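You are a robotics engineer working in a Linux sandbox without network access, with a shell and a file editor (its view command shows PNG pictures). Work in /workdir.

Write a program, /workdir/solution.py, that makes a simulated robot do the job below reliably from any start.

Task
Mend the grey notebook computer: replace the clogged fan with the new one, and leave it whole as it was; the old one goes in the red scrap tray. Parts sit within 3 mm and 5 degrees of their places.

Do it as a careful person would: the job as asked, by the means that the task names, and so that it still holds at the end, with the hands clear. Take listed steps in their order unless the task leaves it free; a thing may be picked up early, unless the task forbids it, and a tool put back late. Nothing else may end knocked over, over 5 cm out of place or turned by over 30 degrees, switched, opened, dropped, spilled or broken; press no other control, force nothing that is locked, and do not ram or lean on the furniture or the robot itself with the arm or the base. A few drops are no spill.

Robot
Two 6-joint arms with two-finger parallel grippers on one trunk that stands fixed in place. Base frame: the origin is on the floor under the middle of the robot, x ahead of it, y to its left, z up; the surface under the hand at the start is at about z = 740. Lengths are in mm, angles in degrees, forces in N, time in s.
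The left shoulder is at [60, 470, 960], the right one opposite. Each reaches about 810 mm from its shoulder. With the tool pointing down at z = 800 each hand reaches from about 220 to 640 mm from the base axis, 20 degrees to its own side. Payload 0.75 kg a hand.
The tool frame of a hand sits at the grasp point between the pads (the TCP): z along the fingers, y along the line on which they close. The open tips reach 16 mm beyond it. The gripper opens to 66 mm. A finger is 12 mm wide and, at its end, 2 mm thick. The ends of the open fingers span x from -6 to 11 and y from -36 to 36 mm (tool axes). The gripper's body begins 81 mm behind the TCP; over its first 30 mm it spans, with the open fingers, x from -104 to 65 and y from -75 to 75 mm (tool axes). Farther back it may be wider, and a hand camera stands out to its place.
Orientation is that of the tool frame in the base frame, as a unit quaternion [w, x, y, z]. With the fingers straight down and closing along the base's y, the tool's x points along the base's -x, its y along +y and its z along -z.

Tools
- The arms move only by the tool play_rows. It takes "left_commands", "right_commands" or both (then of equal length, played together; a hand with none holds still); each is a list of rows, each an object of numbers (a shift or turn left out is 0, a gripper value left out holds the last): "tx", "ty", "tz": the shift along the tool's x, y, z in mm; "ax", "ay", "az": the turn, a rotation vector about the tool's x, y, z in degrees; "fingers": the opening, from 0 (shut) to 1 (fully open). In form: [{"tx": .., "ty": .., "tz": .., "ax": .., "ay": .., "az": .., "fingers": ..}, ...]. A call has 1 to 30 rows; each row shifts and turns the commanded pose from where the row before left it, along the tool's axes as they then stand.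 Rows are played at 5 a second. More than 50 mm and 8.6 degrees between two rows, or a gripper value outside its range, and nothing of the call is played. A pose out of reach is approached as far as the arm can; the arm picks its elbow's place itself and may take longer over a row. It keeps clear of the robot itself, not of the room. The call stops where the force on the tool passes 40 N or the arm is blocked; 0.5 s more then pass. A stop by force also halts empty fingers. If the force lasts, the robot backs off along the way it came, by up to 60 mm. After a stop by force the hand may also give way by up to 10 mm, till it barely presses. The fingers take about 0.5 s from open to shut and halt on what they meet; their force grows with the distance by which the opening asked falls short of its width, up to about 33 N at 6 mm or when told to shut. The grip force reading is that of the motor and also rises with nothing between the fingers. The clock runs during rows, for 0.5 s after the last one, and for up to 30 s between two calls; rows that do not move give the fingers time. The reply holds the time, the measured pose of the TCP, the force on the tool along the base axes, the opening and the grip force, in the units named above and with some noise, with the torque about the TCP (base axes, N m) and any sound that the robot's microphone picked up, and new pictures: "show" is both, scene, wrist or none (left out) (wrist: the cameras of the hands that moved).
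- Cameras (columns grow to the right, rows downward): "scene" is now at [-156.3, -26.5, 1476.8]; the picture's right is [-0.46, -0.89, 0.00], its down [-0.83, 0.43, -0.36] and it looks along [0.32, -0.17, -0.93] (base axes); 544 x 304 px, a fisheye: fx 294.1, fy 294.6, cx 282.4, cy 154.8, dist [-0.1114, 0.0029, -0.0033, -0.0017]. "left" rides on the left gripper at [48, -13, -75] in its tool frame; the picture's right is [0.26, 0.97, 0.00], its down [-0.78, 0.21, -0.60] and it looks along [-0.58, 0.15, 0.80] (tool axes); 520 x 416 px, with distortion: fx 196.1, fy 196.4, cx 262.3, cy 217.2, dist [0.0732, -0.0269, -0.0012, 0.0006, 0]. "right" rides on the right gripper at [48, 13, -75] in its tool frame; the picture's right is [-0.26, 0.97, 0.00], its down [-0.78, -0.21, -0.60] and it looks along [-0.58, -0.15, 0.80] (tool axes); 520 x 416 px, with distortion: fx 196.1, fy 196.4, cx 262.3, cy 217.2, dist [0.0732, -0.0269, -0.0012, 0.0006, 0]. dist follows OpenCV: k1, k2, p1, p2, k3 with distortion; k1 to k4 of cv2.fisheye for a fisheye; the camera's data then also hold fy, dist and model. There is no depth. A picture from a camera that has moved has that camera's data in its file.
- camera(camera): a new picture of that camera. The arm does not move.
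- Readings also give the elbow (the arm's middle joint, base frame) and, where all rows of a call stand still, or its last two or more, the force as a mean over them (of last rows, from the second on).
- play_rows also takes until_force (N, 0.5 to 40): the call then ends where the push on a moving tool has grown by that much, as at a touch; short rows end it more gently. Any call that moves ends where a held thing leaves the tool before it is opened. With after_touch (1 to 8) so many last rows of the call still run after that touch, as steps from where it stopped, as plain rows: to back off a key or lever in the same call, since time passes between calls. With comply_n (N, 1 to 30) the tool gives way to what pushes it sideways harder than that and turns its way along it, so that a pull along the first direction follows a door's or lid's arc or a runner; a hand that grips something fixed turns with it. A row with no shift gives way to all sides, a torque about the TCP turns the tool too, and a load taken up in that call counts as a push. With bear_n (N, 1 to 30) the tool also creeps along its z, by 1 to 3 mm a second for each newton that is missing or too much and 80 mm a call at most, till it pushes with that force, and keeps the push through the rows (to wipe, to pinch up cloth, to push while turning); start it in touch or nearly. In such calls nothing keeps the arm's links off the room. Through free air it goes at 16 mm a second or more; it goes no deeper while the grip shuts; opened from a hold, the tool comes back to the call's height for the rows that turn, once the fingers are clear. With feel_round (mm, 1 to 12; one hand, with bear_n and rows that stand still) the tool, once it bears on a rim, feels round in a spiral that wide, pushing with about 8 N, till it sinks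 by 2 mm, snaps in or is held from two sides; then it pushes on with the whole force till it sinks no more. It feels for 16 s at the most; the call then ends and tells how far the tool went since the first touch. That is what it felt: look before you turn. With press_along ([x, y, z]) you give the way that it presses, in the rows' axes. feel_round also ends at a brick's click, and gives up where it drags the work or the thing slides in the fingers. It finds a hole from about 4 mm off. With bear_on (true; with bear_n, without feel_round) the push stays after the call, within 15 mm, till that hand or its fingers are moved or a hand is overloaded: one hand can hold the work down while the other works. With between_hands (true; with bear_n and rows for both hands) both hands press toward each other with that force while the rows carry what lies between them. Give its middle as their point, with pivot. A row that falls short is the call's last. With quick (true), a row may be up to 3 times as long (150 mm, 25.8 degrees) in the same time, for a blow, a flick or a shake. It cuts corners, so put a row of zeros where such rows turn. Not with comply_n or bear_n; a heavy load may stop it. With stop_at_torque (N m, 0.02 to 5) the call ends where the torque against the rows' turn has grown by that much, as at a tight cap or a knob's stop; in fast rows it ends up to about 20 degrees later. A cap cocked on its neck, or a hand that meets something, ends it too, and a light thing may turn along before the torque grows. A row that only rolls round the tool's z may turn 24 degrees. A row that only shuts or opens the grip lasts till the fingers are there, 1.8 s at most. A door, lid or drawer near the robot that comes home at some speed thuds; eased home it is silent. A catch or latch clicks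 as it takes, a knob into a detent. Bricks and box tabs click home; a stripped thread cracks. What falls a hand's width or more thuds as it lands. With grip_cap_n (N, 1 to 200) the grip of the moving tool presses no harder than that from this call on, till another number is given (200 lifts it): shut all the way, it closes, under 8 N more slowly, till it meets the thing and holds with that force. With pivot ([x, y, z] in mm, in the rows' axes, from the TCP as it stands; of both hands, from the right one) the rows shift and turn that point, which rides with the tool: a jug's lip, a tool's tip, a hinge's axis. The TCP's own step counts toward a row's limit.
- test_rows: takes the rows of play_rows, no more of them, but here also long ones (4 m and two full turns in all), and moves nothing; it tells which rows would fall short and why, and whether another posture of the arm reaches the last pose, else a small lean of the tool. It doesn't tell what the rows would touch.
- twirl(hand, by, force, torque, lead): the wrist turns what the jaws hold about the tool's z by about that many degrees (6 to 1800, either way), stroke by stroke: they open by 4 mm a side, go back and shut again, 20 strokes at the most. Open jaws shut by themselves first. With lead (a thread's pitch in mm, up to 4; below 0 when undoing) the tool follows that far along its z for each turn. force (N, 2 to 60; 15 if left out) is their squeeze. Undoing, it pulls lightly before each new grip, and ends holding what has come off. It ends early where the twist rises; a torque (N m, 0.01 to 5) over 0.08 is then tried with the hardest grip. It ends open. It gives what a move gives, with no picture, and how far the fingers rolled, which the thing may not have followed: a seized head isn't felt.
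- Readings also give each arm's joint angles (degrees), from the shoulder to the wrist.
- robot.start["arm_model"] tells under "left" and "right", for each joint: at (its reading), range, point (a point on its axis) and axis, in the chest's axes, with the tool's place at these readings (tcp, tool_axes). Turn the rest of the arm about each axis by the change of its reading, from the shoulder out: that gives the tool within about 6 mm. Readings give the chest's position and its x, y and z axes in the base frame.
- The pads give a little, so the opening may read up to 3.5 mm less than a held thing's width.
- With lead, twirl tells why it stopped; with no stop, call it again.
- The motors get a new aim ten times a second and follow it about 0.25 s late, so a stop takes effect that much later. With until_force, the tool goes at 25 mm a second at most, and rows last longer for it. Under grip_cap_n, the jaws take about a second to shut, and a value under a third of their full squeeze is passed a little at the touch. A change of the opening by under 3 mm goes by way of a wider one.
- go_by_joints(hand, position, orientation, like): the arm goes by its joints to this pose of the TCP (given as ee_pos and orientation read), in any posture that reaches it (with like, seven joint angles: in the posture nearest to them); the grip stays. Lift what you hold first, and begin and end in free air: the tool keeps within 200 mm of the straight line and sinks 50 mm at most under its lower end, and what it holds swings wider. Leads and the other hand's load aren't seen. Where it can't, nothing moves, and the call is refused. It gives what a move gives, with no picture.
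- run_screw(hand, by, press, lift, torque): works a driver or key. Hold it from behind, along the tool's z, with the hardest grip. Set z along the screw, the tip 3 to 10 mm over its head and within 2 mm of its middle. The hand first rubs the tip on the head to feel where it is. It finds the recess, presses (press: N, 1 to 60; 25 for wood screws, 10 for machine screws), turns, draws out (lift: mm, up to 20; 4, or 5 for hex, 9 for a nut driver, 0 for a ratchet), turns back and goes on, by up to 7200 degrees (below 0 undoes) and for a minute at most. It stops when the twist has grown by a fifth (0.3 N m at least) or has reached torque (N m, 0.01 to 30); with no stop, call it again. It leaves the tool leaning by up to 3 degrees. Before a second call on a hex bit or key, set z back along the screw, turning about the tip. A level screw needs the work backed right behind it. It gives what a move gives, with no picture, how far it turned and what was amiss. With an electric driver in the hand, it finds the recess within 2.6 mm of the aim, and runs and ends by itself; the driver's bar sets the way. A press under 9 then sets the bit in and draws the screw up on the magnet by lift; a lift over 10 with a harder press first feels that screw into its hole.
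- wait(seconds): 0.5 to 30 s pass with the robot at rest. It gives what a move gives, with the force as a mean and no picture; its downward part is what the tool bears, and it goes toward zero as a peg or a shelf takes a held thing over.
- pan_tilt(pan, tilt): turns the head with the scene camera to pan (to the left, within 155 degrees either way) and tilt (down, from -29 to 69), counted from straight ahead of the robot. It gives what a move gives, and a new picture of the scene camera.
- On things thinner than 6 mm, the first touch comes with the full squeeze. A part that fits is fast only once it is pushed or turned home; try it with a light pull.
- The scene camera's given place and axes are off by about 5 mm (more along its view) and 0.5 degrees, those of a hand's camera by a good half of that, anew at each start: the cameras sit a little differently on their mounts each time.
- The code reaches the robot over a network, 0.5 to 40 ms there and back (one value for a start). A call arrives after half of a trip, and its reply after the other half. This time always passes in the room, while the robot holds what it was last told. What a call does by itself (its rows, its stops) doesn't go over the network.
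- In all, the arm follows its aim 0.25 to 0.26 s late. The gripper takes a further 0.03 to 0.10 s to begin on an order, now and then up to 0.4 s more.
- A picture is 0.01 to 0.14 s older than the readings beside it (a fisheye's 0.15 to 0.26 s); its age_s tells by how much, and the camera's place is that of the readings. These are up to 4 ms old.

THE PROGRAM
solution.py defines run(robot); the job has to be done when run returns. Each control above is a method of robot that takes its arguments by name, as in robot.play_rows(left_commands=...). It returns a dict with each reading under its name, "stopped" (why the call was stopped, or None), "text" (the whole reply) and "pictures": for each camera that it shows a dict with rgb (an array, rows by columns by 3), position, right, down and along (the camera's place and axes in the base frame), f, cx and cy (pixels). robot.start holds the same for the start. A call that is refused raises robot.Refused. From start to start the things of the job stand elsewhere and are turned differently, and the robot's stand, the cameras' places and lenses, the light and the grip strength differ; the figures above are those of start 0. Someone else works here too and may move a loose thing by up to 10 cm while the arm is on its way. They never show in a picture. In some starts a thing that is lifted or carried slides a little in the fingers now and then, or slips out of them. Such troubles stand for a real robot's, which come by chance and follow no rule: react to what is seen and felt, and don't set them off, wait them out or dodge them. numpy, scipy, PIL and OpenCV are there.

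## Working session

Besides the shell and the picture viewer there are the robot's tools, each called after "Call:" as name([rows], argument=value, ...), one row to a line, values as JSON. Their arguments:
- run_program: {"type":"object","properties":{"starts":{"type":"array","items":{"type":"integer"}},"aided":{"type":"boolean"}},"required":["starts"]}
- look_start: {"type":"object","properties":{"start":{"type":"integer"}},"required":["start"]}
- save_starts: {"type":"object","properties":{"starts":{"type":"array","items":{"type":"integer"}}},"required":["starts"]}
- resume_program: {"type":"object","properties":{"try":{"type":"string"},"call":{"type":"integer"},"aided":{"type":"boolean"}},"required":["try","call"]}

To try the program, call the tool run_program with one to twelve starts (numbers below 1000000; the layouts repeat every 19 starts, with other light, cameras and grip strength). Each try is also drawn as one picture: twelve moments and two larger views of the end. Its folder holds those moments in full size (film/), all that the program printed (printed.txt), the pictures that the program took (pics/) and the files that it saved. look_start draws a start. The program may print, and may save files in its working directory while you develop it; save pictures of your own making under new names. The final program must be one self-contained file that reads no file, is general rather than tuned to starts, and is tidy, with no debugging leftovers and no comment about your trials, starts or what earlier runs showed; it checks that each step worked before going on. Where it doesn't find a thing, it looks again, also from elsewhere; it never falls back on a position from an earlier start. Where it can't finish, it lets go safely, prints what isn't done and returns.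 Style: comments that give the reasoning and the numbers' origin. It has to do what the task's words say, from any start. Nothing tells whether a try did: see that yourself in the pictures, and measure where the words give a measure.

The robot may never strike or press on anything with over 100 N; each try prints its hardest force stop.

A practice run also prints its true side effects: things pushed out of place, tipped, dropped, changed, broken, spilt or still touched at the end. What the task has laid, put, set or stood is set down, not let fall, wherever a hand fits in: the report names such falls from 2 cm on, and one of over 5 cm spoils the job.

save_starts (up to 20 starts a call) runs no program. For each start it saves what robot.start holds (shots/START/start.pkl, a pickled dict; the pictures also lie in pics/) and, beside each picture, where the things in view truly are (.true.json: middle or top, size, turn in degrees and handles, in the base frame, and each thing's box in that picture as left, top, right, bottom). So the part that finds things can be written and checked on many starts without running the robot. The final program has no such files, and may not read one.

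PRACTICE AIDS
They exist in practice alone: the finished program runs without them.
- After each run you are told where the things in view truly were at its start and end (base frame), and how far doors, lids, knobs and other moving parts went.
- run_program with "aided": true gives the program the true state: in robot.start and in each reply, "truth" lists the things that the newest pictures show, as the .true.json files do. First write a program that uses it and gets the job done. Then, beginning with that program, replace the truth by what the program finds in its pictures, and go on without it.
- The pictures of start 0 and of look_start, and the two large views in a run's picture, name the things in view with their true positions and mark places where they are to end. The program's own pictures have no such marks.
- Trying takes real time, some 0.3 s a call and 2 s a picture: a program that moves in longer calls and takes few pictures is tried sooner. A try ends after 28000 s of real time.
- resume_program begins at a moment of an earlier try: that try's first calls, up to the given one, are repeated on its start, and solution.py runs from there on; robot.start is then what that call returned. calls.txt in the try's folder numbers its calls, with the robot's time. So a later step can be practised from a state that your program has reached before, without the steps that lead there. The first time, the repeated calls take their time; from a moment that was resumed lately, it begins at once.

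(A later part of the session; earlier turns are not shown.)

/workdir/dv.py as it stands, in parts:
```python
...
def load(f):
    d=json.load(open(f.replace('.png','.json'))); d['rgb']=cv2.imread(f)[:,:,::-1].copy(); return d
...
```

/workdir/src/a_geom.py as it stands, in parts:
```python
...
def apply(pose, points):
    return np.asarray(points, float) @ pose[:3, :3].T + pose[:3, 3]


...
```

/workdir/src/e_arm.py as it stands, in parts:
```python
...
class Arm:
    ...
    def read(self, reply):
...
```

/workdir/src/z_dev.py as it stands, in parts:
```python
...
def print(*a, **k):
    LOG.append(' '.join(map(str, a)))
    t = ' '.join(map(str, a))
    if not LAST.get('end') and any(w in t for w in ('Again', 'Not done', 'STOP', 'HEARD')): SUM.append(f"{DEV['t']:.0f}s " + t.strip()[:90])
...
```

Call:
run_program(starts=[0,1,2,3,4,5,6,7,8,9,10,11], aided=true)

```text
start 0: the program ran to its end; ended at 599 s after 340 calls; force stops 0; side effects: none; picture: runs/022_start0/film.png
truly, at the start (base frame, mm): new fan middle [321.0, -67.0, 745.0], turned 34.0 degrees; service hatch middle [375.0, 100.0, 782.0], turned -90.0 degrees; red scrap tray top [410.0, -250.0, 744.0], turned -90.0 degrees; grey notebook computer middle [340.0, 175.0, 764.0], turned -90.0 degrees; red scrap tray middle [410.0, -250.0, 754.0], turned -90.0 degrees; leaflet middle [657.0, 106.0, 873.0], turned -75.0 degrees
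truly, at the end (base frame, mm): service hatch middle [375.0, 100.0, 782.0], turned -90.0 degrees; clogged fan middle [412.0, -248.0, 749.0], turned -90.0 degrees; red scrap tray top [410.0, -250.0, 744.0], turned -90.0 degrees; red scrap tray middle [410.0, -250.0, 754.0], turned -90.0 degrees; blue test mainboard middle [430.0, -730.0, 765.0], turned -90.0 degrees; wooden board rest middle [430.0, -730.0, 747.0], turned -90.0 degrees; grey notebook computer middle [340.0, 175.0, 764.0], turned -90.0 degrees
89s 26 pop | 136s 60 pop | 253s Again: the clogged fan slipped from the fingers | 488s 279 snap | 530s Again: the service hatch slipped from the fingers | 586s 335 snap

start 1: the program ran to its end; ended at 639 s after 395 calls; force stops 0; side effects: none; picture: runs/022_start1/film.png
truly, at the start (base frame, mm): new fan middle [305.0, -166.0, 745.0], turned 157.0 degrees; service hatch middle [375.0, 50.0, 782.0], turned -90.0 degrees; red scrap tray top [410.0, -300.0, 744.0], turned -90.0 degrees; grey notebook computer middle [340.0, 125.0, 764.0], turned -90.0 degrees; red scrap tray middle [410.0, -300.0, 754.0], turned -90.0 degrees; leaflet middle [647.0, -54.0, 873.0], turned -75.0 degrees
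truly, at the end (base frame, mm): service hatch middle [375.0, 50.0, 782.0], turned -90.0 degrees; clogged fan middle [411.0, -300.0, 749.0], turned -90.0 degrees; red scrap tray top [410.0, -300.0, 744.0], turned -90.0 degrees; red scrap tray middle [410.0, -300.0, 754.0], turned -90.0 degrees; blue test mainboard middle [430.0, -780.0, 765.0], turned -90.0 degrees; wooden board rest middle [430.0, -780.0, 747.0], turned -90.0 degrees; grey notebook computer middle [340.0, 125.0, 764.0], turned -90.0 degrees
89s 27 pop | 93s Again: the service hatch slipped from the fingers | 133s Again: the service hatch slipped from the fingers | 209s 99 pop | 464s Again: the fan clamp slipped from the fingers | 501s 300 snap | 504s 301 pop | 506s Again: the fan clamp does not sit fast in its place | 546s 336 snap | 583s STOP 358 stopped in row 14 (left hand): the held thing left the tool; the commanded pose i | 585s Again: the service hatch slipped from the fingers | 627s 390 snap

start 2: the program ran to its end; ended at 685 s after 423 calls; force stops 0; side effects: none; picture: runs/022_start2/film.png
truly, at the start (base frame, mm): new fan middle [322.0, 45.0, 745.0], turned -168.0 degrees; service hatch middle [375.0, 200.0, 782.0], turned -90.0 degrees; red scrap tray top [410.0, -150.0, 744.0], turned -90.0 degrees; grey notebook computer middle [340.0, 275.0, 764.0], turned -90.0 degrees; red scrap tray middle [410.0, -150.0, 754.0], turned -90.0 degrees; leaflet middle [653.0, 164.0, 873.0], turned -79.0 degrees
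truly, at the end (base frame, mm): service hatch middle [375.0, 200.0, 782.0], turned -90.0 degrees; clogged fan middle [411.0, -149.0, 749.0], turned -90.0 degrees; red scrap tray top [410.0, -150.0, 744.0], turned -90.0 degrees; grey notebook computer middle [340.0, 275.0, 764.0], turned -90.0 degrees; blue test mainboard middle [430.0, -630.0, 765.0], turned -90.0 degrees; red scrap tray middle [410.0, -150.0, 754.0], turned -90.0 degrees; leaflet middle [653.0, 164.0, 873.0], turned -79.0 degrees
90s 26 pop | 96s Again: the service hatch slipped from the fingers | 141s Again: the service hatch slipped from the fingers | 222s 101 pop | 326s Again: the clogged fan slipped from the fingers | 428s Again: the fan clamp is not where it was | 503s Again: the fan clamp still lies ill for the left hand | 623s 384 snap | 671s 418 snap

start 3: the program ran to its end; ended at 574 s after 339 calls; force stops 0; side effects: none; picture: runs/022_start3/film.png
truly, at the start (base frame, mm): new fan middle [274.0, -18.0, 745.0], turned 155.0 degrees; service hatch middle [375.0, 150.0, 782.0], turned -90.0 degrees; red scrap tray top [410.0, -200.0, 744.0], turned -90.0 degrees; red scrap tray middle [410.0, -200.0, 754.0], turned -90.0 degrees; grey notebook computer middle [340.0, 225.0, 764.0], turned -90.0 degrees; leaflet middle [686.0, 244.0, 873.0], turned -98.0 degrees
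truly, at the end (base frame, mm): service hatch middle [375.0, 150.0, 782.0], turned -90.0 degrees; clogged fan middle [411.0, -200.0, 749.0], turned -90.0 degrees; red scrap tray top [410.0, -200.0, 744.0], turned -90.0 degrees; blue test mainboard middle [430.0, -680.0, 765.0], turned -90.0 degrees; grey notebook computer middle [340.0, 225.0, 764.0], turned -90.0 degrees; red scrap tray middle [410.0, -200.0, 754.0], turned -90.0 degrees; leaflet middle [686.0, 244.0, 873.0], turned -98.0 degrees
92s 27 pop | 139s 60 pop | 145s Again: the fan clamp slipped from the fingers | 215s Again: the clogged fan slipped from the fingers | 398s Again: the new fan slipped from the fingers | 504s 294 snap | 557s 332 snap

start 4: the program ran to its end; ended at 543 s after 326 calls; force stops 0; side effects: none; picture: runs/022_start4/film.png
truly, at the start (base frame, mm): new fan middle [370.0, -79.0, 745.0], turned 122.0 degrees; service hatch middle [375.0, 100.0, 782.0], turned -90.0 degrees; red scrap tray top [410.0, -250.0, 744.0], turned -90.0 degrees; grey notebook computer middle [340.0, 175.0, 764.0], turned -90.0 degrees; red scrap tray middle [410.0, -250.0, 754.0], turned -90.0 degrees; leaflet middle [682.0, 209.0, 873.0], turned -95.0 degrees
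truly, at the end (base frame, mm): service hatch middle [375.0, 100.0, 782.0], turned -90.0 degrees; clogged fan middle [412.0, -249.0, 749.0], turned -90.0 degrees; red scrap tray top [410.0, -250.0, 744.0], turned -90.0 degrees; red scrap tray middle [410.0, -250.0, 754.0], turned -90.0 degrees; blue test mainboard middle [430.0, -730.0, 765.0], turned -90.0 degrees; grey notebook computer middle [340.0, 175.0, 764.0], turned -90.0 degrees; leaflet middle [682.0, 209.0, 873.0], turned -95.0 degrees
86s 27 pop | 93s Again: the service hatch slipped from the fingers | 165s 81 pop | 308s Again: the new fan is not where it was | 478s 286 snap | 528s 320 snap

start 5: the program ran to its end; ended at 398 s after 231 calls; force stops 0; side effects: none; picture: runs/022_start5/film.png
truly, at the start (base frame, mm): new fan middle [238.0, -133.0, 745.0], turned -148.0 degrees; service hatch middle [375.0, 100.0, 782.0], turned -90.0 degrees; red scrap tray top [410.0, -250.0, 744.0], turned -90.0 degrees; grey notebook computer middle [340.0, 175.0, 764.0], turned -90.0 degrees; red scrap tray middle [410.0, -250.0, 754.0], turned -90.0 degrees; leaflet middle [677.0, 58.0, 873.0], turned -86.0 degrees
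truly, at the end (base frame, mm): new fan middle [238.0, -133.0, 745.0], turned -148.0 degrees; fan clamp middle [359.0, 145.0, 770.0], turned -22.0 degrees; service hatch middle [348.0, 517.0, 746.0], turned -90.0 degrees; clogged fan middle [383.0, 100.0, 758.0], turned -90.0 degrees; red scrap tray top [410.0, -250.0, 744.0], turned -90.0 degrees; red scrap tray middle [410.0, -250.0, 754.0], turned -90.0 degrees; blue test mainboard middle [430.0, -730.0, 765.0], turned -90.0 degrees; grey notebook computer middle [340.0, 175.0, 764.0], turned -90.0 degrees
82s 27 pop | 90s Again: the service hatch slipped from the fingers | 160s 79 pop | 166s Again: the fan clamp slipped from the fingers | 185s Again: the grip on the fan clamp failed | 230s Again: the fingers met something over the fan clamp | 241s Again: no hand can take the fan clamp where it lies | 313s Again: the fingers met something over the fan clamp | 333s Again: the grip on the fan clamp failed | 352s Again: the grip on the fan clamp failed | 392s Again: the fan clamp has moved | 398s Not done: take off the fan clamp; put the clogged fan in the tray; fit the new fan; refit

start 6: the program ran to its end; ended at 612 s after 240 calls; force stops 0; side effects: none; picture: runs/022_start6/film.png
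truly, at the start (base frame, mm): new fan middle [257.0, -189.0, 745.0], turned 36.0 degrees; service hatch middle [375.0, 0.0, 782.0], turned -90.0 degrees; red scrap tray top [410.0, -350.0, 744.0], turned -90.0 degrees; grey notebook computer middle [340.0, 75.0, 764.0], turned -90.0 degrees; leaflet middle [613.0, 46.0, 873.0], turned -80.0 degrees; red scrap tray middle [410.0, -350.0, 754.0], turned -90.0 degrees
truly, at the end (base frame, mm): fan clamp middle [352.0, 323.0, 745.0], turned 1.0 degrees; service hatch middle [350.0, 419.0, 746.0], turned -89.0 degrees; clogged fan middle [411.0, -350.0, 749.0], turned -90.0 degrees; red scrap tray top [410.0, -350.0, 744.0], turned -90.0 degrees; red scrap tray middle [410.0, -350.0, 754.0], turned -90.0 degrees; blue test mainboard middle [430.0, -830.0, 765.0], turned -90.0 degrees; grey notebook computer middle [340.0, 75.0, 764.0], turned -90.0 degrees
88s 27 pop | 132s 59 pop | 139s Again: the fan clamp slipped from the fingers | 173s Again: the fan clamp slipped from the fingers | 235s Again: the fan clamp slipped from the fingers | 350s Again: the new fan is not where it was | 372s Again: no hand can take the new fan where it lies | 412s Again: no hand can take the new fan where it lies | 452s Again: no hand can take the new fan where it lies | 493s Again: no hand can take the new fan where it lies | 532s Again: no hand can take the new fan where it lies | 572s Again: no hand can take the new fan where it lies | 612s Again: no hand can take the new fan where it lies | 612s Not done: fit the new fan; refit the fan clamp; refit the hatch

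start 7: the program ran to its end; ended at 545 s after 319 calls; force stops 0; side effects: none; picture: runs/022_start7/film.png
truly, at the start (base frame, mm): new fan middle [375.0, -108.0, 745.0], turned 153.0 degrees; service hatch middle [375.0, 100.0, 782.0], turned -90.0 degrees; red scrap tray top [410.0, -250.0, 744.0], turned -90.0 degrees; red scrap tray middle [410.0, -250.0, 754.0], turned -90.0 degrees; grey notebook computer middle [340.0, 175.0, 764.0], turned -90.0 degrees; leaflet middle [648.0, 157.0, 873.0], turned -98.0 degrees
truly, at the end (base frame, mm): service hatch middle [375.0, 100.0, 782.0], turned -90.0 degrees; clogged fan middle [410.0, -250.0, 749.0], turned -90.0 degrees; red scrap tray top [410.0, -250.0, 744.0], turned -90.0 degrees; red scrap tray middle [410.0, -250.0, 754.0], turned -90.0 degrees; blue test mainboard middle [430.0, -730.0, 765.0], turned -90.0 degrees; grey notebook computer middle [340.0, 175.0, 764.0], turned -90.0 degrees; leaflet middle [648.0, 157.0, 873.0], turned -98.0 degrees
91s 27 pop | 133s 57 pop | 284s Again: the new fan is not where it was | 448s 258 snap | 484s Again: the service hatch slipped from the fingers | 531s 313 snap

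start 8: the program ran to its end; ended at 744 s after 408 calls; force stops 0; side effects: none; picture: runs/022_start8/film.png
truly, at the start (base frame, mm): new fan middle [456.0, -211.0, 745.0], turned -45.0 degrees; service hatch middle [375.0, 0.0, 782.0], turned -90.0 degrees; red scrap tray top [410.0, -350.0, 744.0], turned -90.0 degrees; grey notebook computer middle [340.0, 75.0, 764.0], turned -90.0 degrees; red scrap tray middle [410.0, -350.0, 754.0], turned -90.0 degrees; leaflet middle [611.0, 110.0, 873.0], turned -86.0 degrees
truly, at the end (base frame, mm): new fan middle [383.0, 0.0, 758.0], turned -90.0 degrees; fan clamp middle [347.0, 280.0, 745.0], turned -8.0 degrees; service hatch middle [349.0, 423.0, 746.0], turned -90.0 degrees; clogged fan middle [412.0, -350.0, 749.0], turned -90.0 degrees; red scrap tray top [410.0, -350.0, 744.0], turned -90.0 degrees; red scrap tray middle [410.0, -350.0, 754.0], turned -90.0 degrees; blue test mainboard middle [430.0, -830.0, 765.0], turned -90.0 degrees; grey notebook computer middle [340.0, 75.0, 764.0], turned -90.0 degrees
90s 27 pop | 94s STOP 29 stopped in row 12 (left hand): the held thing left the tool; the commanded pose is | 95s Again: the service hatch slipped from the fingers | 182s 77 pop | 290s Again: the new fan slipped from the fingers | 413s Again: the new fan slipped from the fingers | 487s Again: the fan clamp slipped from the fingers | 495s Again: the fan clamp is not where it was | 508s Again: no hand can take the fan clamp where it lies | 556s Again: no hand can take the fan clamp where it lies | 600s Again: no hand can take the fan clamp where it lies | 643s Again: no hand can take the fan clamp where it lies | 680s Again: no hand can take the fan clamp where it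 lies | 716s Again: no hand can take the fan clamp where it lies | 716s Not done: refit the fan clamp; refit the hatch

start 9: the program ran to its end; ended at 571 s after 318 calls; force stops 0; side effects: none; picture: runs/022_start9/film.png
truly, at the start (base frame, mm): new fan middle [440.0, -62.0, 745.0], turned 12.0 degrees; service hatch middle [375.0, 150.0, 782.0], turned -90.0 degrees; red scrap tray top [410.0, -200.0, 744.0], turned -90.0 degrees; red scrap tray middle [410.0, -200.0, 754.0], turned -90.0 degrees; grey notebook computer middle [340.0, 225.0, 764.0], turned -90.0 degrees; leaflet middle [662.0, 131.0, 873.0], turned -100.0 degrees
truly, at the end (base frame, mm): service hatch middle [375.0, 150.0, 782.0], turned -90.0 degrees; clogged fan middle [411.0, -200.0, 749.0], turned -90.0 degrees; red scrap tray top [410.0, -200.0, 744.0], turned -90.0 degrees; blue test mainboard middle [430.0, -680.0, 765.0], turned -90.0 degrees; grey notebook computer middle [340.0, 225.0, 764.0], turned -90.0 degrees; red scrap tray middle [410.0, -200.0, 754.0], turned -90.0 degrees
92s 27 pop | 100s Again: the service hatch slipped from the fingers | 169s 78 pop | 346s Again: the new fan slipped from the fingers | 405s Again: the new fan slipped from the fingers | 511s 282 snap | 556s 312 snap

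start 10: the program ran to its end; ended at 524 s after 321 calls; force stops 0; side effects: none; picture: runs/022_start10/film.png
truly, at the start (base frame, mm): new fan middle [445.0, -37.0, 745.0], turned -28.0 degrees; service hatch middle [375.0, 150.0, 782.0], turned -90.0 degrees; red scrap tray top [410.0, -200.0, 744.0], turned -90.0 degrees; grey notebook computer middle [340.0, 225.0, 764.0], turned -90.0 degrees; red scrap tray middle [410.0, -200.0, 754.0], turned -90.0 degrees; leaflet middle [654.0, 108.0, 873.0], turned -85.0 degrees
truly, at the end (base frame, mm): service hatch middle [375.0, 150.0, 782.0], turned -90.0 degrees; clogged fan middle [411.0, -198.0, 749.0], turned -90.0 degrees; red scrap tray top [410.0, -200.0, 744.0], turned -90.0 degrees; blue test mainboard middle [430.0, -680.0, 765.0], turned -90.0 degrees; grey notebook computer middle [340.0, 225.0, 764.0], turned -90.0 degrees; red scrap tray middle [410.0, -200.0, 754.0], turned -90.0 degrees
90s 26 pop | 132s 55 pop | 214s Again: the clogged fan is not where it was | 415s 260 snap | 450s Again: the service hatch slipped from the fingers | 510s 315 snap

start 11: the program ran to its end; ended at 628 s after 334 calls; force stops 0; side effects: none; picture: runs/022_start11/film.png
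truly, at the start (base frame, mm): new fan middle [480.0, -38.0, 745.0], turned -162.0 degrees; service hatch middle [425.0, 150.0, 782.0], turned -90.0 degrees; red scrap tray top [460.0, -200.0, 744.0], turned -90.0 degrees; grey notebook computer middle [390.0, 225.0, 764.0], turned -90.0 degrees; red scrap tray middle [460.0, -200.0, 754.0], turned -90.0 degrees; leaflet middle [717.0, 188.0, 873.0], turned -94.0 degrees
truly, at the end (base frame, mm): service hatch middle [425.0, 150.0, 782.0], turned -90.0 degrees; clogged fan middle [461.0, -199.0, 749.0], turned -90.0 degrees; red scrap tray top [460.0, -200.0, 744.0], turned -90.0 degrees; grey notebook computer middle [390.0, 225.0, 764.0], turned -90.0 degrees; blue test mainboard middle [480.0, -680.0, 765.0], turned -90.0 degrees; red scrap tray middle [460.0, -200.0, 754.0], turned -90.0 degrees
95s 28 pop | 140s 61 pop | 204s Again: the clogged fan slipped from the fingers | 258s Again: the clogged fan slipped from the fingers | 320s Again: the clogged fan slipped from the fingers | 565s 296 snap | 614s 329 snap
```

```bash
cd /workdir; echo == 6; awk '/TAKE right new fan/{f=1} f' runs/022_start6/log.txt | grep -v "look#" | cut -c1-170 | head -24; echo == 8; awk '/SEAT fan clamp/{f=1} f' runs/022_start8/log.txt | cut -c1-170 | head -34; echo == 5; awk '/LAY left fan clamp/{f=1} f' runs/022_start5/log.txt | cut -c1-190 | head -70
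```

```text
== 6
 184   327s TAKE right new fan at [ 253.1 -186.3  739.8    0.7   -0.2  125.3] grip yaw 90 lean 0
 188   348s   see new fan True share 1.00 n 114 [est-true [ 8.9 -0.1  0.4] yaw 0.6 tilt 0.8/0 true(nb) [ -89. -264.  -32.]]
 190   350s   see new fan False share 0.00 n 0 [est-true [68.9 -2.1  1.4] yaw -2.4 tilt 0.8/0 true(nb) [-149. -262.  -33.]]
Again: the new fan is not where it was
 195   365s   see new fan False share 0.00 n 0 [est-true [69.  -2.1  1.4] yaw -2.4 tilt 0.0/0 true(nb) [-149. -262.  -33.]]
 197   368s   see new fan True share 0.90 n 111 [est-true [-0.6 -1.8  2.6] yaw 0.3 tilt 1.0/0 true(nb) [-149. -262.  -33.]]
Again: no hand can take the new fan where it lies
 202   406s   see new fan True share 0.99 n 72 [est-true [-0.7 -1.2  3.8] yaw 0.0 tilt 0.8/0 true(nb) [-149. -262.  -33.]]
Again: no hand can take the new fan where it lies
 209   446s   see new fan True share 0.99 n 72 [est-true [-0.4 -1.4  3.5] yaw 0.2 tilt 0.8/0 true(nb) [-149. -262.  -33.]]
Again: no hand can take the new fan where it lies
 216   487s   see new fan True share 0.99 n 74 [est-true [-0.6 -1.6  3.7] yaw 0.1 tilt 0.8/0 true(nb) [-149. -262.  -33.]]
Again: no hand can take the new fan where it lies
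 223   527s   see new fan True share 0.97 n 74 [est-true [-0.3 -1.7  3.7] yaw 0.1 tilt 0.9/0 true(nb) [-149. -262.  -33.]]
Again: no hand can take the new fan where it lies
 229   566s   see new fan True share 0.97 n 73 [est-true [-0.6 -1.5  3.8] yaw 0.1 tilt 0.8/0 true(nb) [-149. -262.  -33.]]
Again: no hand can take the new fan where it lies
 236   607s   see new fan True share 0.97 n 74 [est-true [-0.4 -1.3  3.5] yaw 0.1 tilt 0.6/0 true(nb) [-149. -262.  -33.]]
Again: no hand can take the new fan where it lies
Not done: fit the new fan; refit the fan clamp; refit the hatch
== 8
 264   480s SEAT fan clamp
Again: the fan clamp slipped from the fingers
 271   490s  look#38 left [352.3 236.6 869.1] share 0.94 n 171 sure [-0.45 -0.22  0.32  1.98 -1.34  3.7 ]
 271   490s   see fan clamp False share 0.37 n 62 [est-true [  2.9 -41.2  49. ] yaw -13.1 tilt 0.0/0 true(nb) [  7. 205. -33.]]
 273   492s  look#39 left [350.9 239.  948.7] share 1.00 n 273 sure [-0.53 -0.25  0.28  1.85 -1.17  3.62]
 273   492s   see fan clamp True share 0.73 n 62 [est-true [-1.2 -9.3 43.7] yaw 0.0 tilt 6.7/0 true(nb) [  7. 205. -33.]]
 275   492s TAKE left fan clamp at [347.6 269.3 783.8   4.1  -6.   81.6] grip yaw -90 lean 0
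 277   495s  look#40 left [353.4 264.2 862.9] share 0.98 n 99 sure [-0.39 -0.    0.15  1.76 -1.33  3.69]
 277   495s   see fan clamp False share 0.39 n 62 [est-true [-1.2 -9.3 43.7] yaw 0.0 tilt 6.7/0 true(nb) [  7. 205. -33.]]
Again: the fan clamp is not where it was
 279   497s  look#41 left [349.  269.8 829.9] share 0.88 n 68 sure [-0.29 -0.    0.15  1.63 -1.35  3.71]
 279   497s   see fan clamp True share 1.00 n 62 [est-true [ 0.1  1.5 -1.4] yaw -0.3 tilt 4.3/0 true(nb) [  7. 205. -33.]]
Again: no hand can take the fan clamp where it lies
 301   546s  look#42 left [350.5 279.2 830.1] share 0.89 n 56 sure [-0.31  0.03  0.14  1.58 -1.33  3.8 ]
 301   546s   see fan clamp True share 1.00 n 62 [est-true [ 0.   1.4 -2. ] yaw -0.4 tilt 2.7/0 true(nb) [  7. 205. -33.]]
Again: no hand can take the fan clamp where it lies
 323   590s  look#43 left [350.3 278.  831.7] share 0.88 n 59 sure [-0.27  0.03  0.16  1.56 -1.29  3.87]
 323   590s   see fan clamp True share 0.98 n 62 [est-true [ 0.1  1.4 -2.5] yaw -0.5 tilt 2.7/0 true(nb) [  7. 205. -33.]]
Again: no hand can take the fan clamp where it lies
 345   634s  look#44 left [351.5 278.3 831.7] share 0.88 n 59 sure [-0.2   0.05  0.11  1.42 -1.29  3.97]
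 345   634s   see fan clamp True share 0.98 n 62 [est-true [-0.   1.4 -2.2] yaw -0.3 tilt 2.4/0 true(nb) [  7. 205. -33.]]
Again: no hand can take the fan clamp where it lies
 367   669s  look#45 left [352.3 278.8 832.8] share 0.92 n 63 sure [-0.22  0.05  0.1   1.38 -1.25  4.05]
 367   669s   see fan clamp True share 1.00 n 62 [est-true [-0.   1.5 -1.8] yaw -0.3 tilt 2.3/0 true(nb) [  7. 205. -33.]]
Again: no hand can take the fan clamp where it lies
 389   711s  look#46 left [350.6 278.2 832.5] share 0.93 n 60 sure [-0.16  0.01  0.09  1.34 -1.19  4.14]
 389   711s   see fan clamp True share 1.00 n 62 [est-true [ 0.   1.6 -2.1] yaw -0.3 tilt 2.7/0 true(nb) [  7. 205. -33.]]
Again: no hand can take the fan clamp where it lies
Not done: refit the fan clamp; refit the hatch
== 5
  79   160s LAY left fan clamp [350. 400. 740.   0.   0.  90.]
Again: the fan clamp slipped from the fingers
  86   171s  look#13 left [361.6 181.3 868.1] share 0.98 n 313 sure [ 1.47  0.52 -0.41 -4.51 -0.63  5.99]
  86   171s   see fan clamp True share 0.81 n 47 [est-true [ 0.7  0.4 21.3] yaw 0.9 tilt 0.1/78 true(nb) [ 19. -30.  -8.]]
  88   171s TAKE left fan clamp at [361.8 147.  786.3  -0.   -0.1  68.8] grip yaw -90 lean 0
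  90   174s  look#14 left [365.9 146.1 863.5] share 0.99 n 343 sure [ 1.5   0.59 -0.47 -4.53 -0.65  6.  ]
  90   174s   see fan clamp True share 0.76 n 62 [est-true [-0.1 -1.7 21.8] yaw -1.0 tilt 0.9/78 true(nb) [ 19. -30.  -8.]]
  92   176s  look#15 left [367.1 142.  826.9] share 0.98 n 259 sure [ 1.46  0.53 -0.43 -4.57 -0.63  6.1 ]
  92   176s   see fan clamp True share 0.73 n 62 [est-true [-1.1 -2.  17.4] yaw -1.7 tilt 0.6/78 true(nb) [ 19. -30.  -8.]]
  98   182s   lower left None end [0.5 0.5 0.5] rot [-0.2 -0.   0.1] | (0.1 0.3 14.1 3) (-0.6 -0.4 10.2 2) (-1.3 0.3 4.9 2) (-0.6 -0.0 1.6 2) (0.0 -0.4 0.9 2) (0.5 0.5 0.5 3)
  99   183s   fingers left 0 -> 0.0
 100   185s   fingers left 32 -> 32.0
Again: the grip on the fan clamp failed
 103   189s  look#16 left [361.1 142.1 851.4] share 0.98 n 280 sure [ 1.45  0.58 -0.46 -4.53 -0.62  5.94]
 103   189s   see fan clamp True share 0.71 n 62 [est-true [-0.1 -0.9  4. ] yaw -2.8 tilt 5.2/78 true(nb) [ 19. -30.  -8.]]
 116   193s TAKE left fan clamp at [360.5 145.4 769.   -0.3   5.5  65.1] grip yaw -102 lean 40
 119   224s  look#17 left [372. 136. 845.] share 1.00 n 427 sure [ 1.44  0.61 -0.69 -4.26 -0.55  5.57]
 119   224s   see fan clamp True share 0.97 n 62 [est-true [-2.2  1.3 -1.5] yaw -1.0 tilt 8.3/78 true(nb) [ 19. -30.  -8.]]
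 121   226s  look#18 left [372.7 140.6 801.8] share 0.99 n 264 sure [ 1.43  0.57 -0.61 -4.18 -0.55  5.64]
 121   226s   see fan clamp True share 0.79 n 62 [est-true [-3.   1.4 -2.2] yaw -0.6 tilt 10.5/78 true(nb) [ 19. -30.  -8.]]
 124   230s    press [369.5 143.7 787.7] [ 1.  -1.9  9.8]
 124   230s   lower left None end [-0.5  1.5  8.8] rot [-0.3  0.1  0.2] | (0.2 -0.8 14.4 -3) (-0.7 1.5 9.1 7) (-0.5 1.5 8.8 10)
Again: the fingers met something over the fan clamp
 128   236s  look#19 left [357.4 148.3 843.6] share 0.98 n 275 sure [ 1.4   0.57 -0.5  -4.47 -0.57  5.92]
 128   236s   see fan clamp True share 0.66 n 62 [est-true [-0.2  0.   0.2] yaw -2.2 tilt 5.7/78 true(nb) [ 19. -30.  -8.]]
Again: no hand can take the fan clamp where it lies
 149   271s  look#20 left [361.4 148.7 847.5] share 0.98 n 282 sure [ 1.41  0.49 -0.32 -4.45 -0.75  5.89]
 149   271s   see fan clamp True share 0.71 n 62 [est-true [-0.  -1.   4.1] yaw -2.3 tilt 5.7/78 true(nb) [ 19. -30.  -8.]]
 162   275s TAKE left fan clamp at [360.6 145.3 769.1  -0.7   6.   65.5] grip yaw -102 lean 40
 165   305s  look#21 left [372.1 138.3 844.2] share 1.00 n 427 sure [ 1.41  0.41 -0.38 -4.2  -0.74  5.62]
 165   305s   see fan clamp True share 0.95 n 62 [est-true [-2.4  1.4 -1.3] yaw -0.4 tilt 8.8/78 true(nb) [ 19. -30.  -8.]]
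 167   307s  look#22 left [372.9 142.7 799.1] share 0.99 n 255 sure [ 1.45  0.5  -0.53 -4.22 -0.68  5.67]
 167   307s   see fan clamp True share 0.79 n 62 [est-true [-3.1  1.4 -2.7] yaw -0.2 tilt 10.7/78 true(nb) [ 19. -30.  -8.]]
 172   313s    press [371.1 140.3 783.7] [-6.7  5.1 10.5]
 172   313s   lower left None end [ 1.1 -2.   5.3] rot [-0.6 -0.4  0.2] | (-0.7 -0.7 11.0 1) (-0.1 0.4 8.7 2) (0.0 -0.3 8.0 4) (0.2 -0.8 6.9 7) (1.1 -2.0 5.3 10)
Again: the fingers met something over the fan clamp
 176   319s  look#23 left [358.3 149.8 839.9] share 0.98 n 272 sure [ 1.41  0.52 -0.4  -4.45 -0.69  5.94]
 176   319s   see fan clamp True share 0.66 n 62 [est-true [ 9.5 -5.5  3.8] yaw -3.8 tilt 3.1/78 true(nb) [ 19. -30.  -8.]]
 178   319s TAKE left fan clamp at [370.4 140.8 768.8  -2.    2.6  64.2] grip yaw -90 lean 20
 181   323s  look#24 left [379.2 137.8 849. ] share 0.99 n 342 sure [ 1.44  0.51 -0.46 -4.3  -0.65  5.66]
 181   323s   see fan clamp True share 0.77 n 62 [est-true [12.6 -5.2  6.3] yaw -0.4 tilt 3.7/78 true(nb) [ 19. -30.  -8.]]
 183   325s  look#25 left [385.6 138.3 811.6] share 0.98 n 232 sure [ 1.53  0.46 -0.42 -4.44 -0.78  5.74]
 183   325s   see fan clamp True share 0.73 n 62 [est-true [12.1 -5.2  6.7] yaw 0.1 tilt 3.4/78 true(nb) [ 19. -30.  -8.]]
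 188   330s   lower left None end [ 0.3 -0.   0. ] rot [ 0.1  0.3 -0.1] | (-0.0 -0.6 9.6 2) (1.5 -1.3 5.3 2) (-0.6 0.8 0.9 1) (0.3 -0.0 0.0 2)
 189   332s   fingers left 0 -> 0.0
 190   333s   fingers left 32 -> 31.9
Again: the grip on the fan clamp failed
 194   338s  look#26 left [373.  141.4 844. ] share 0.98 n 269 sure [ 1.39  0.49 -0.37 -4.5  -0.7   5.91]
 194   338s   see fan clamp True share 0.66 n 62 [est-true [11.5 -6.5  3.8] yaw -3.7 tilt 3.4/78 true(nb) [ 19. -30.  -8.]]
 196   338s TAKE left fan clamp at [372.3 139.9 768.8  -1.2   3.4  64.3] grip yaw -90 lean 20
 199   343s  look#27 left [380.5 136.4 845.9] share 0.99 n 343 sure [ 1.5   0.56 -0.57 -4.38 -0.63  5.73]
 199   343s   see fan clamp True share 0.77 n 62 [est-true [12.8 -5.4  7.6] yaw -0.5 tilt 3.3/78 true(nb) [ 19. -30.  -8.]]
 201   344s  look#28 left [384.  136.4 812.1] share 0.97 n 240 sure [ 1.48  0.49 -0.45 -4.35 -0.72  5.74]
 201   344s   see fan clamp True share 0.74 n 62 [est-true [12.2 -5.3  7. ] yaw -0.1 tilt 1.3/78 true(nb) [ 19. -30.  -8.]]
 205   349s   lower left None end [-1.3  0.2 -0.6] rot [0.1 0.2 0.4] | (0.4 1.4 11.4 1) (-1.0 1.0 6.8 2) (1.0 -1.3 2.9 2) (-1.3 0.2 -0.6 1)
 206   350s   fingers left 0 -> 0.0
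 207   352s   fingers left 32 -> 32.1
Again: the grip on the fan clamp failed
 211   357s  look#29 left [374.4 142.7 843.2] share 0.98 n 261 sure [ 1.41  0.49 -0.4  -4.51 -0.62  5.87]
 211   357s   see fan clamp True share 0.65 n 62 [est-true [11.4 -6.5  4.3] yaw -3.5 tilt 3.7/78 true(nb) [ 19. -30.  -8.]]
 225   362s TAKE left fan clamp at [372.2 139.8 769.3  -1.2   3.7  64.5] grip yaw -102 lean 0
 227   391s  look#30 left [377.4 138.  844. ] share 0.94 n 254 sure [ 1.57  0.58 -0.59 -4.6  -0.58  6.19]
 227   391s   see fan clamp True share 0.76 n 62 [est-true [13.6 -4.8  0.4] yaw 1.1 tilt 6.0/78 true(nb) [ 19. -30.  -8.]]
 229   392s  look#31 left [380.4 139.2 806.8] share 0.96 n 173 sure [ 1.48  0.53 -0.47 -4.42 -0.7   5.74]
 229   392s   see fan clamp True share 0.74 n 62 [est-true [1.7 0.2 6. ] yaw 1.1 tilt 2.1/78 true(nb) [ 19. -30.  -8.]]
Again: the fan clamp has moved
Not done: take off the fan clamp; put the clogged fan in the tray; fit the new fan; refit the fan clamp; refit the hatch
```

```bash
cd /workdir; python t10.py 1 0 022_start5 13 15 17 18 2>&1 | tail -3; cp pics/v.png pics/v5.png; n=$(grep -c "look#" runs/022_start6/log.txt); python t10.py 1 0 022_start6 $((n-10)) $((n-9)) $((n-7)) $((n-1)) | tail -3
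```

```text
(no output)
```

View /workdir/pics/v5.png

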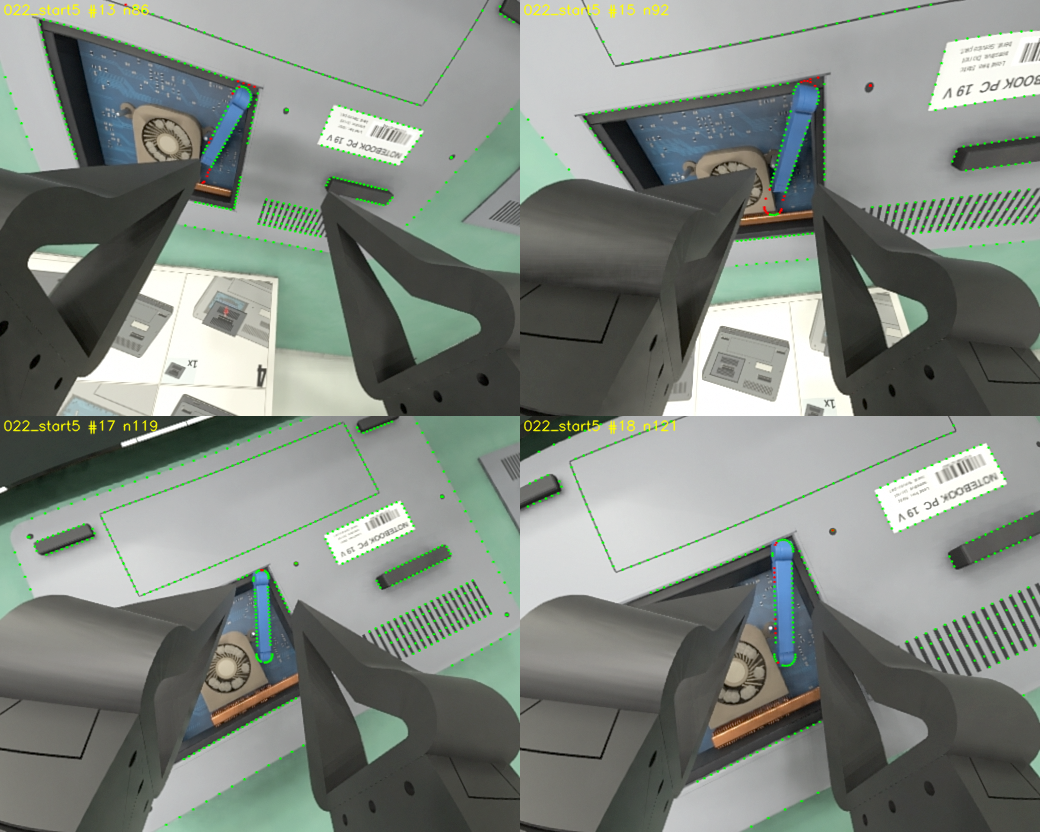

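View /workdir/pics/v.png

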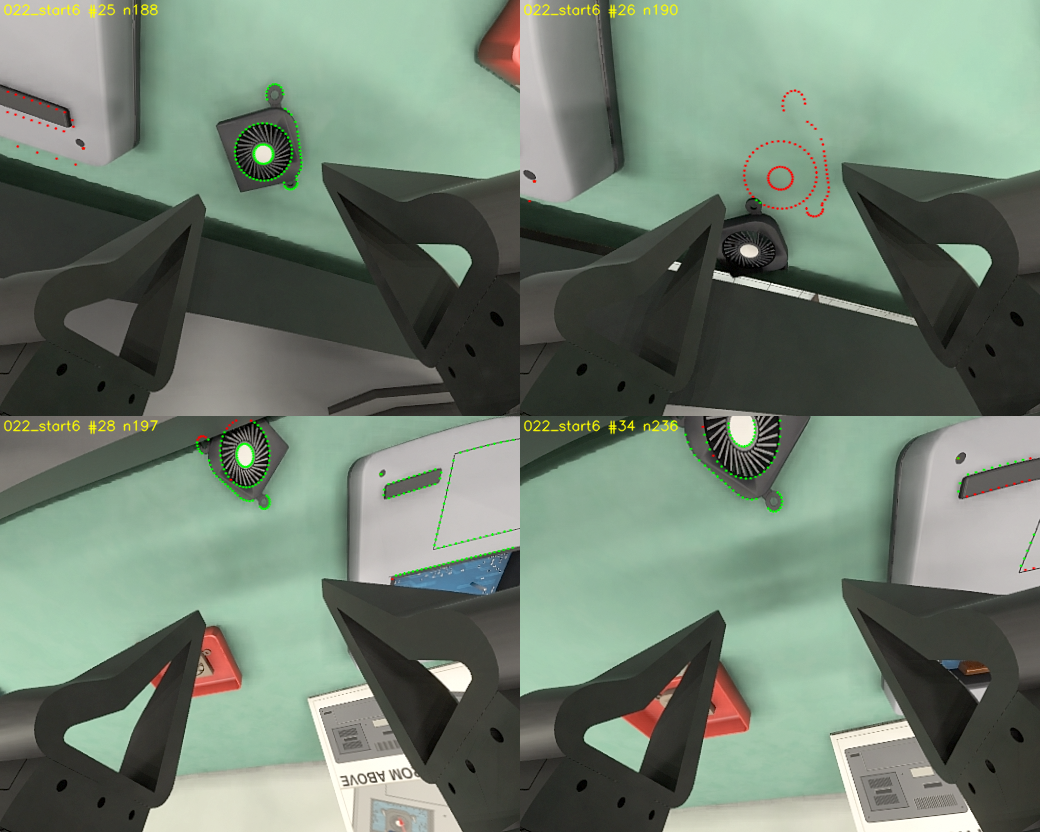

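```bash
cd /workdir; cat > t22.py <<'E'
exec(open('hv.py').read())
for d in sorted(glob.glob('runs/01[5-9]_*')+glob.glob('runs/02*')):
    D=pickle.load(open(d+'/data.pkl','rb'))
    P=np.array([apply(m['pose'],[[-104,0,-81],[-104,0,-111]]) for m in D['moves']]); k=P[:,:,0].min(1).argmin()
    if P[k,:,0].min()<215: print(d,D['moves'][k]['n'],P[k,0],D['moves'][k]['w'][:3],D['moves'][k]['pose'][:3,3])
E
python t22.py; ls t*.py | xargs grep -l test_rows; grep -h -A12 "is not where it was\|has moved" runs/01[5-8]_*/log.txt runs/022*/log.txt | grep -m40 -c see; for f in runs/01[5-8]_*/log.txt runs/022*/log.txt; do awk -v f=$f '/slipped/{s=1} /TAKE/{t=$0; if(s==1)s=2; else s=0} /see .*true\(nb\)/{match($0,/true\(nb\).*/); cur=substr($0,RSTART+9); if(w&&/True/){print f, name, "from", substr(t,index(t,"[")+1,14), "to(nb)", cur, "est-true", d; w=0} match($0,/est-true [^]]*]/); d=substr($0,RSTART+9,RLENGTH-9)} /not where it was|has moved/{if(!s){w=1; name=$3" "$4}}' $f; done | sed 's/runs\///; s/\/log.txt//'
```

```text
runs/016_start25 121 [ 164.5 -249.6  926.3] [-0.3 -1.1 -4.6] [ 249.7 -189.3  845.8]
40
015_start15 service hatch from 439.9 431.6 73 to(nb) [ 72. 294. -32.]] est-true [-72.8  11.3   0. ]
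015_start18 service hatch from 445.6 479.6 73 to(nb) [ 12. 382. -32.]] est-true [-11.5 -64.2   0.2]
016_start22 fan clamp from 465.4 485.4 73 to(nb) [164. 183. -33.]] est-true [-33.2  75.   -2.9]
016_start25 new fan from  253.5 -187.7  to(nb) [-130. -333.  -33.]] est-true [49.6 70.2  1.4]
018_start35 new fan from 535.5 -16.9 73 to(nb) [ 185. -318.  -33.]] est-true [-43.1  74.    3.8]
018_start42 new fan from  367.3  -78.4  to(nb) [ -38. -309.  -33.]] est-true [68.7 57.4 -0.3]
022_start10 clogged fan from 290.   -5.8 73 to(nb) [-117. -252.  -33.]] est-true [63.6 16.7  1.2]
022_start2 fan clamp from 350.  510.  73 to(nb) [-88. 207. -33.]] est-true [98.4 27.5 -1.7]
022_start4 new fan from  368.6  -76.7  to(nb) [ 125. -241.  -33.]] est-true [-80.4  -8.1  -1. ]
022_start6 new fan from  253.1 -186.3  to(nb) [-149. -262.  -33.]] est-true [69.  -2.1  1.4]
022_start7 new fan from  377.5 -107.8  to(nb) [  91. -280.  -33.]] est-true [-55.1  -1.5   2.2]Traceback (most recent call last):
  File "/workdir/t22.py", line 3, in <module>
    D=pickle.load(open(d+'/data.pkl','rb'))
                  ~~~~^^^^^^^^^^^^^^^^^^^^
FileNotFoundError: [Errno 2] No such file or directory: 'runs/017_start25/data.pkl'
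```

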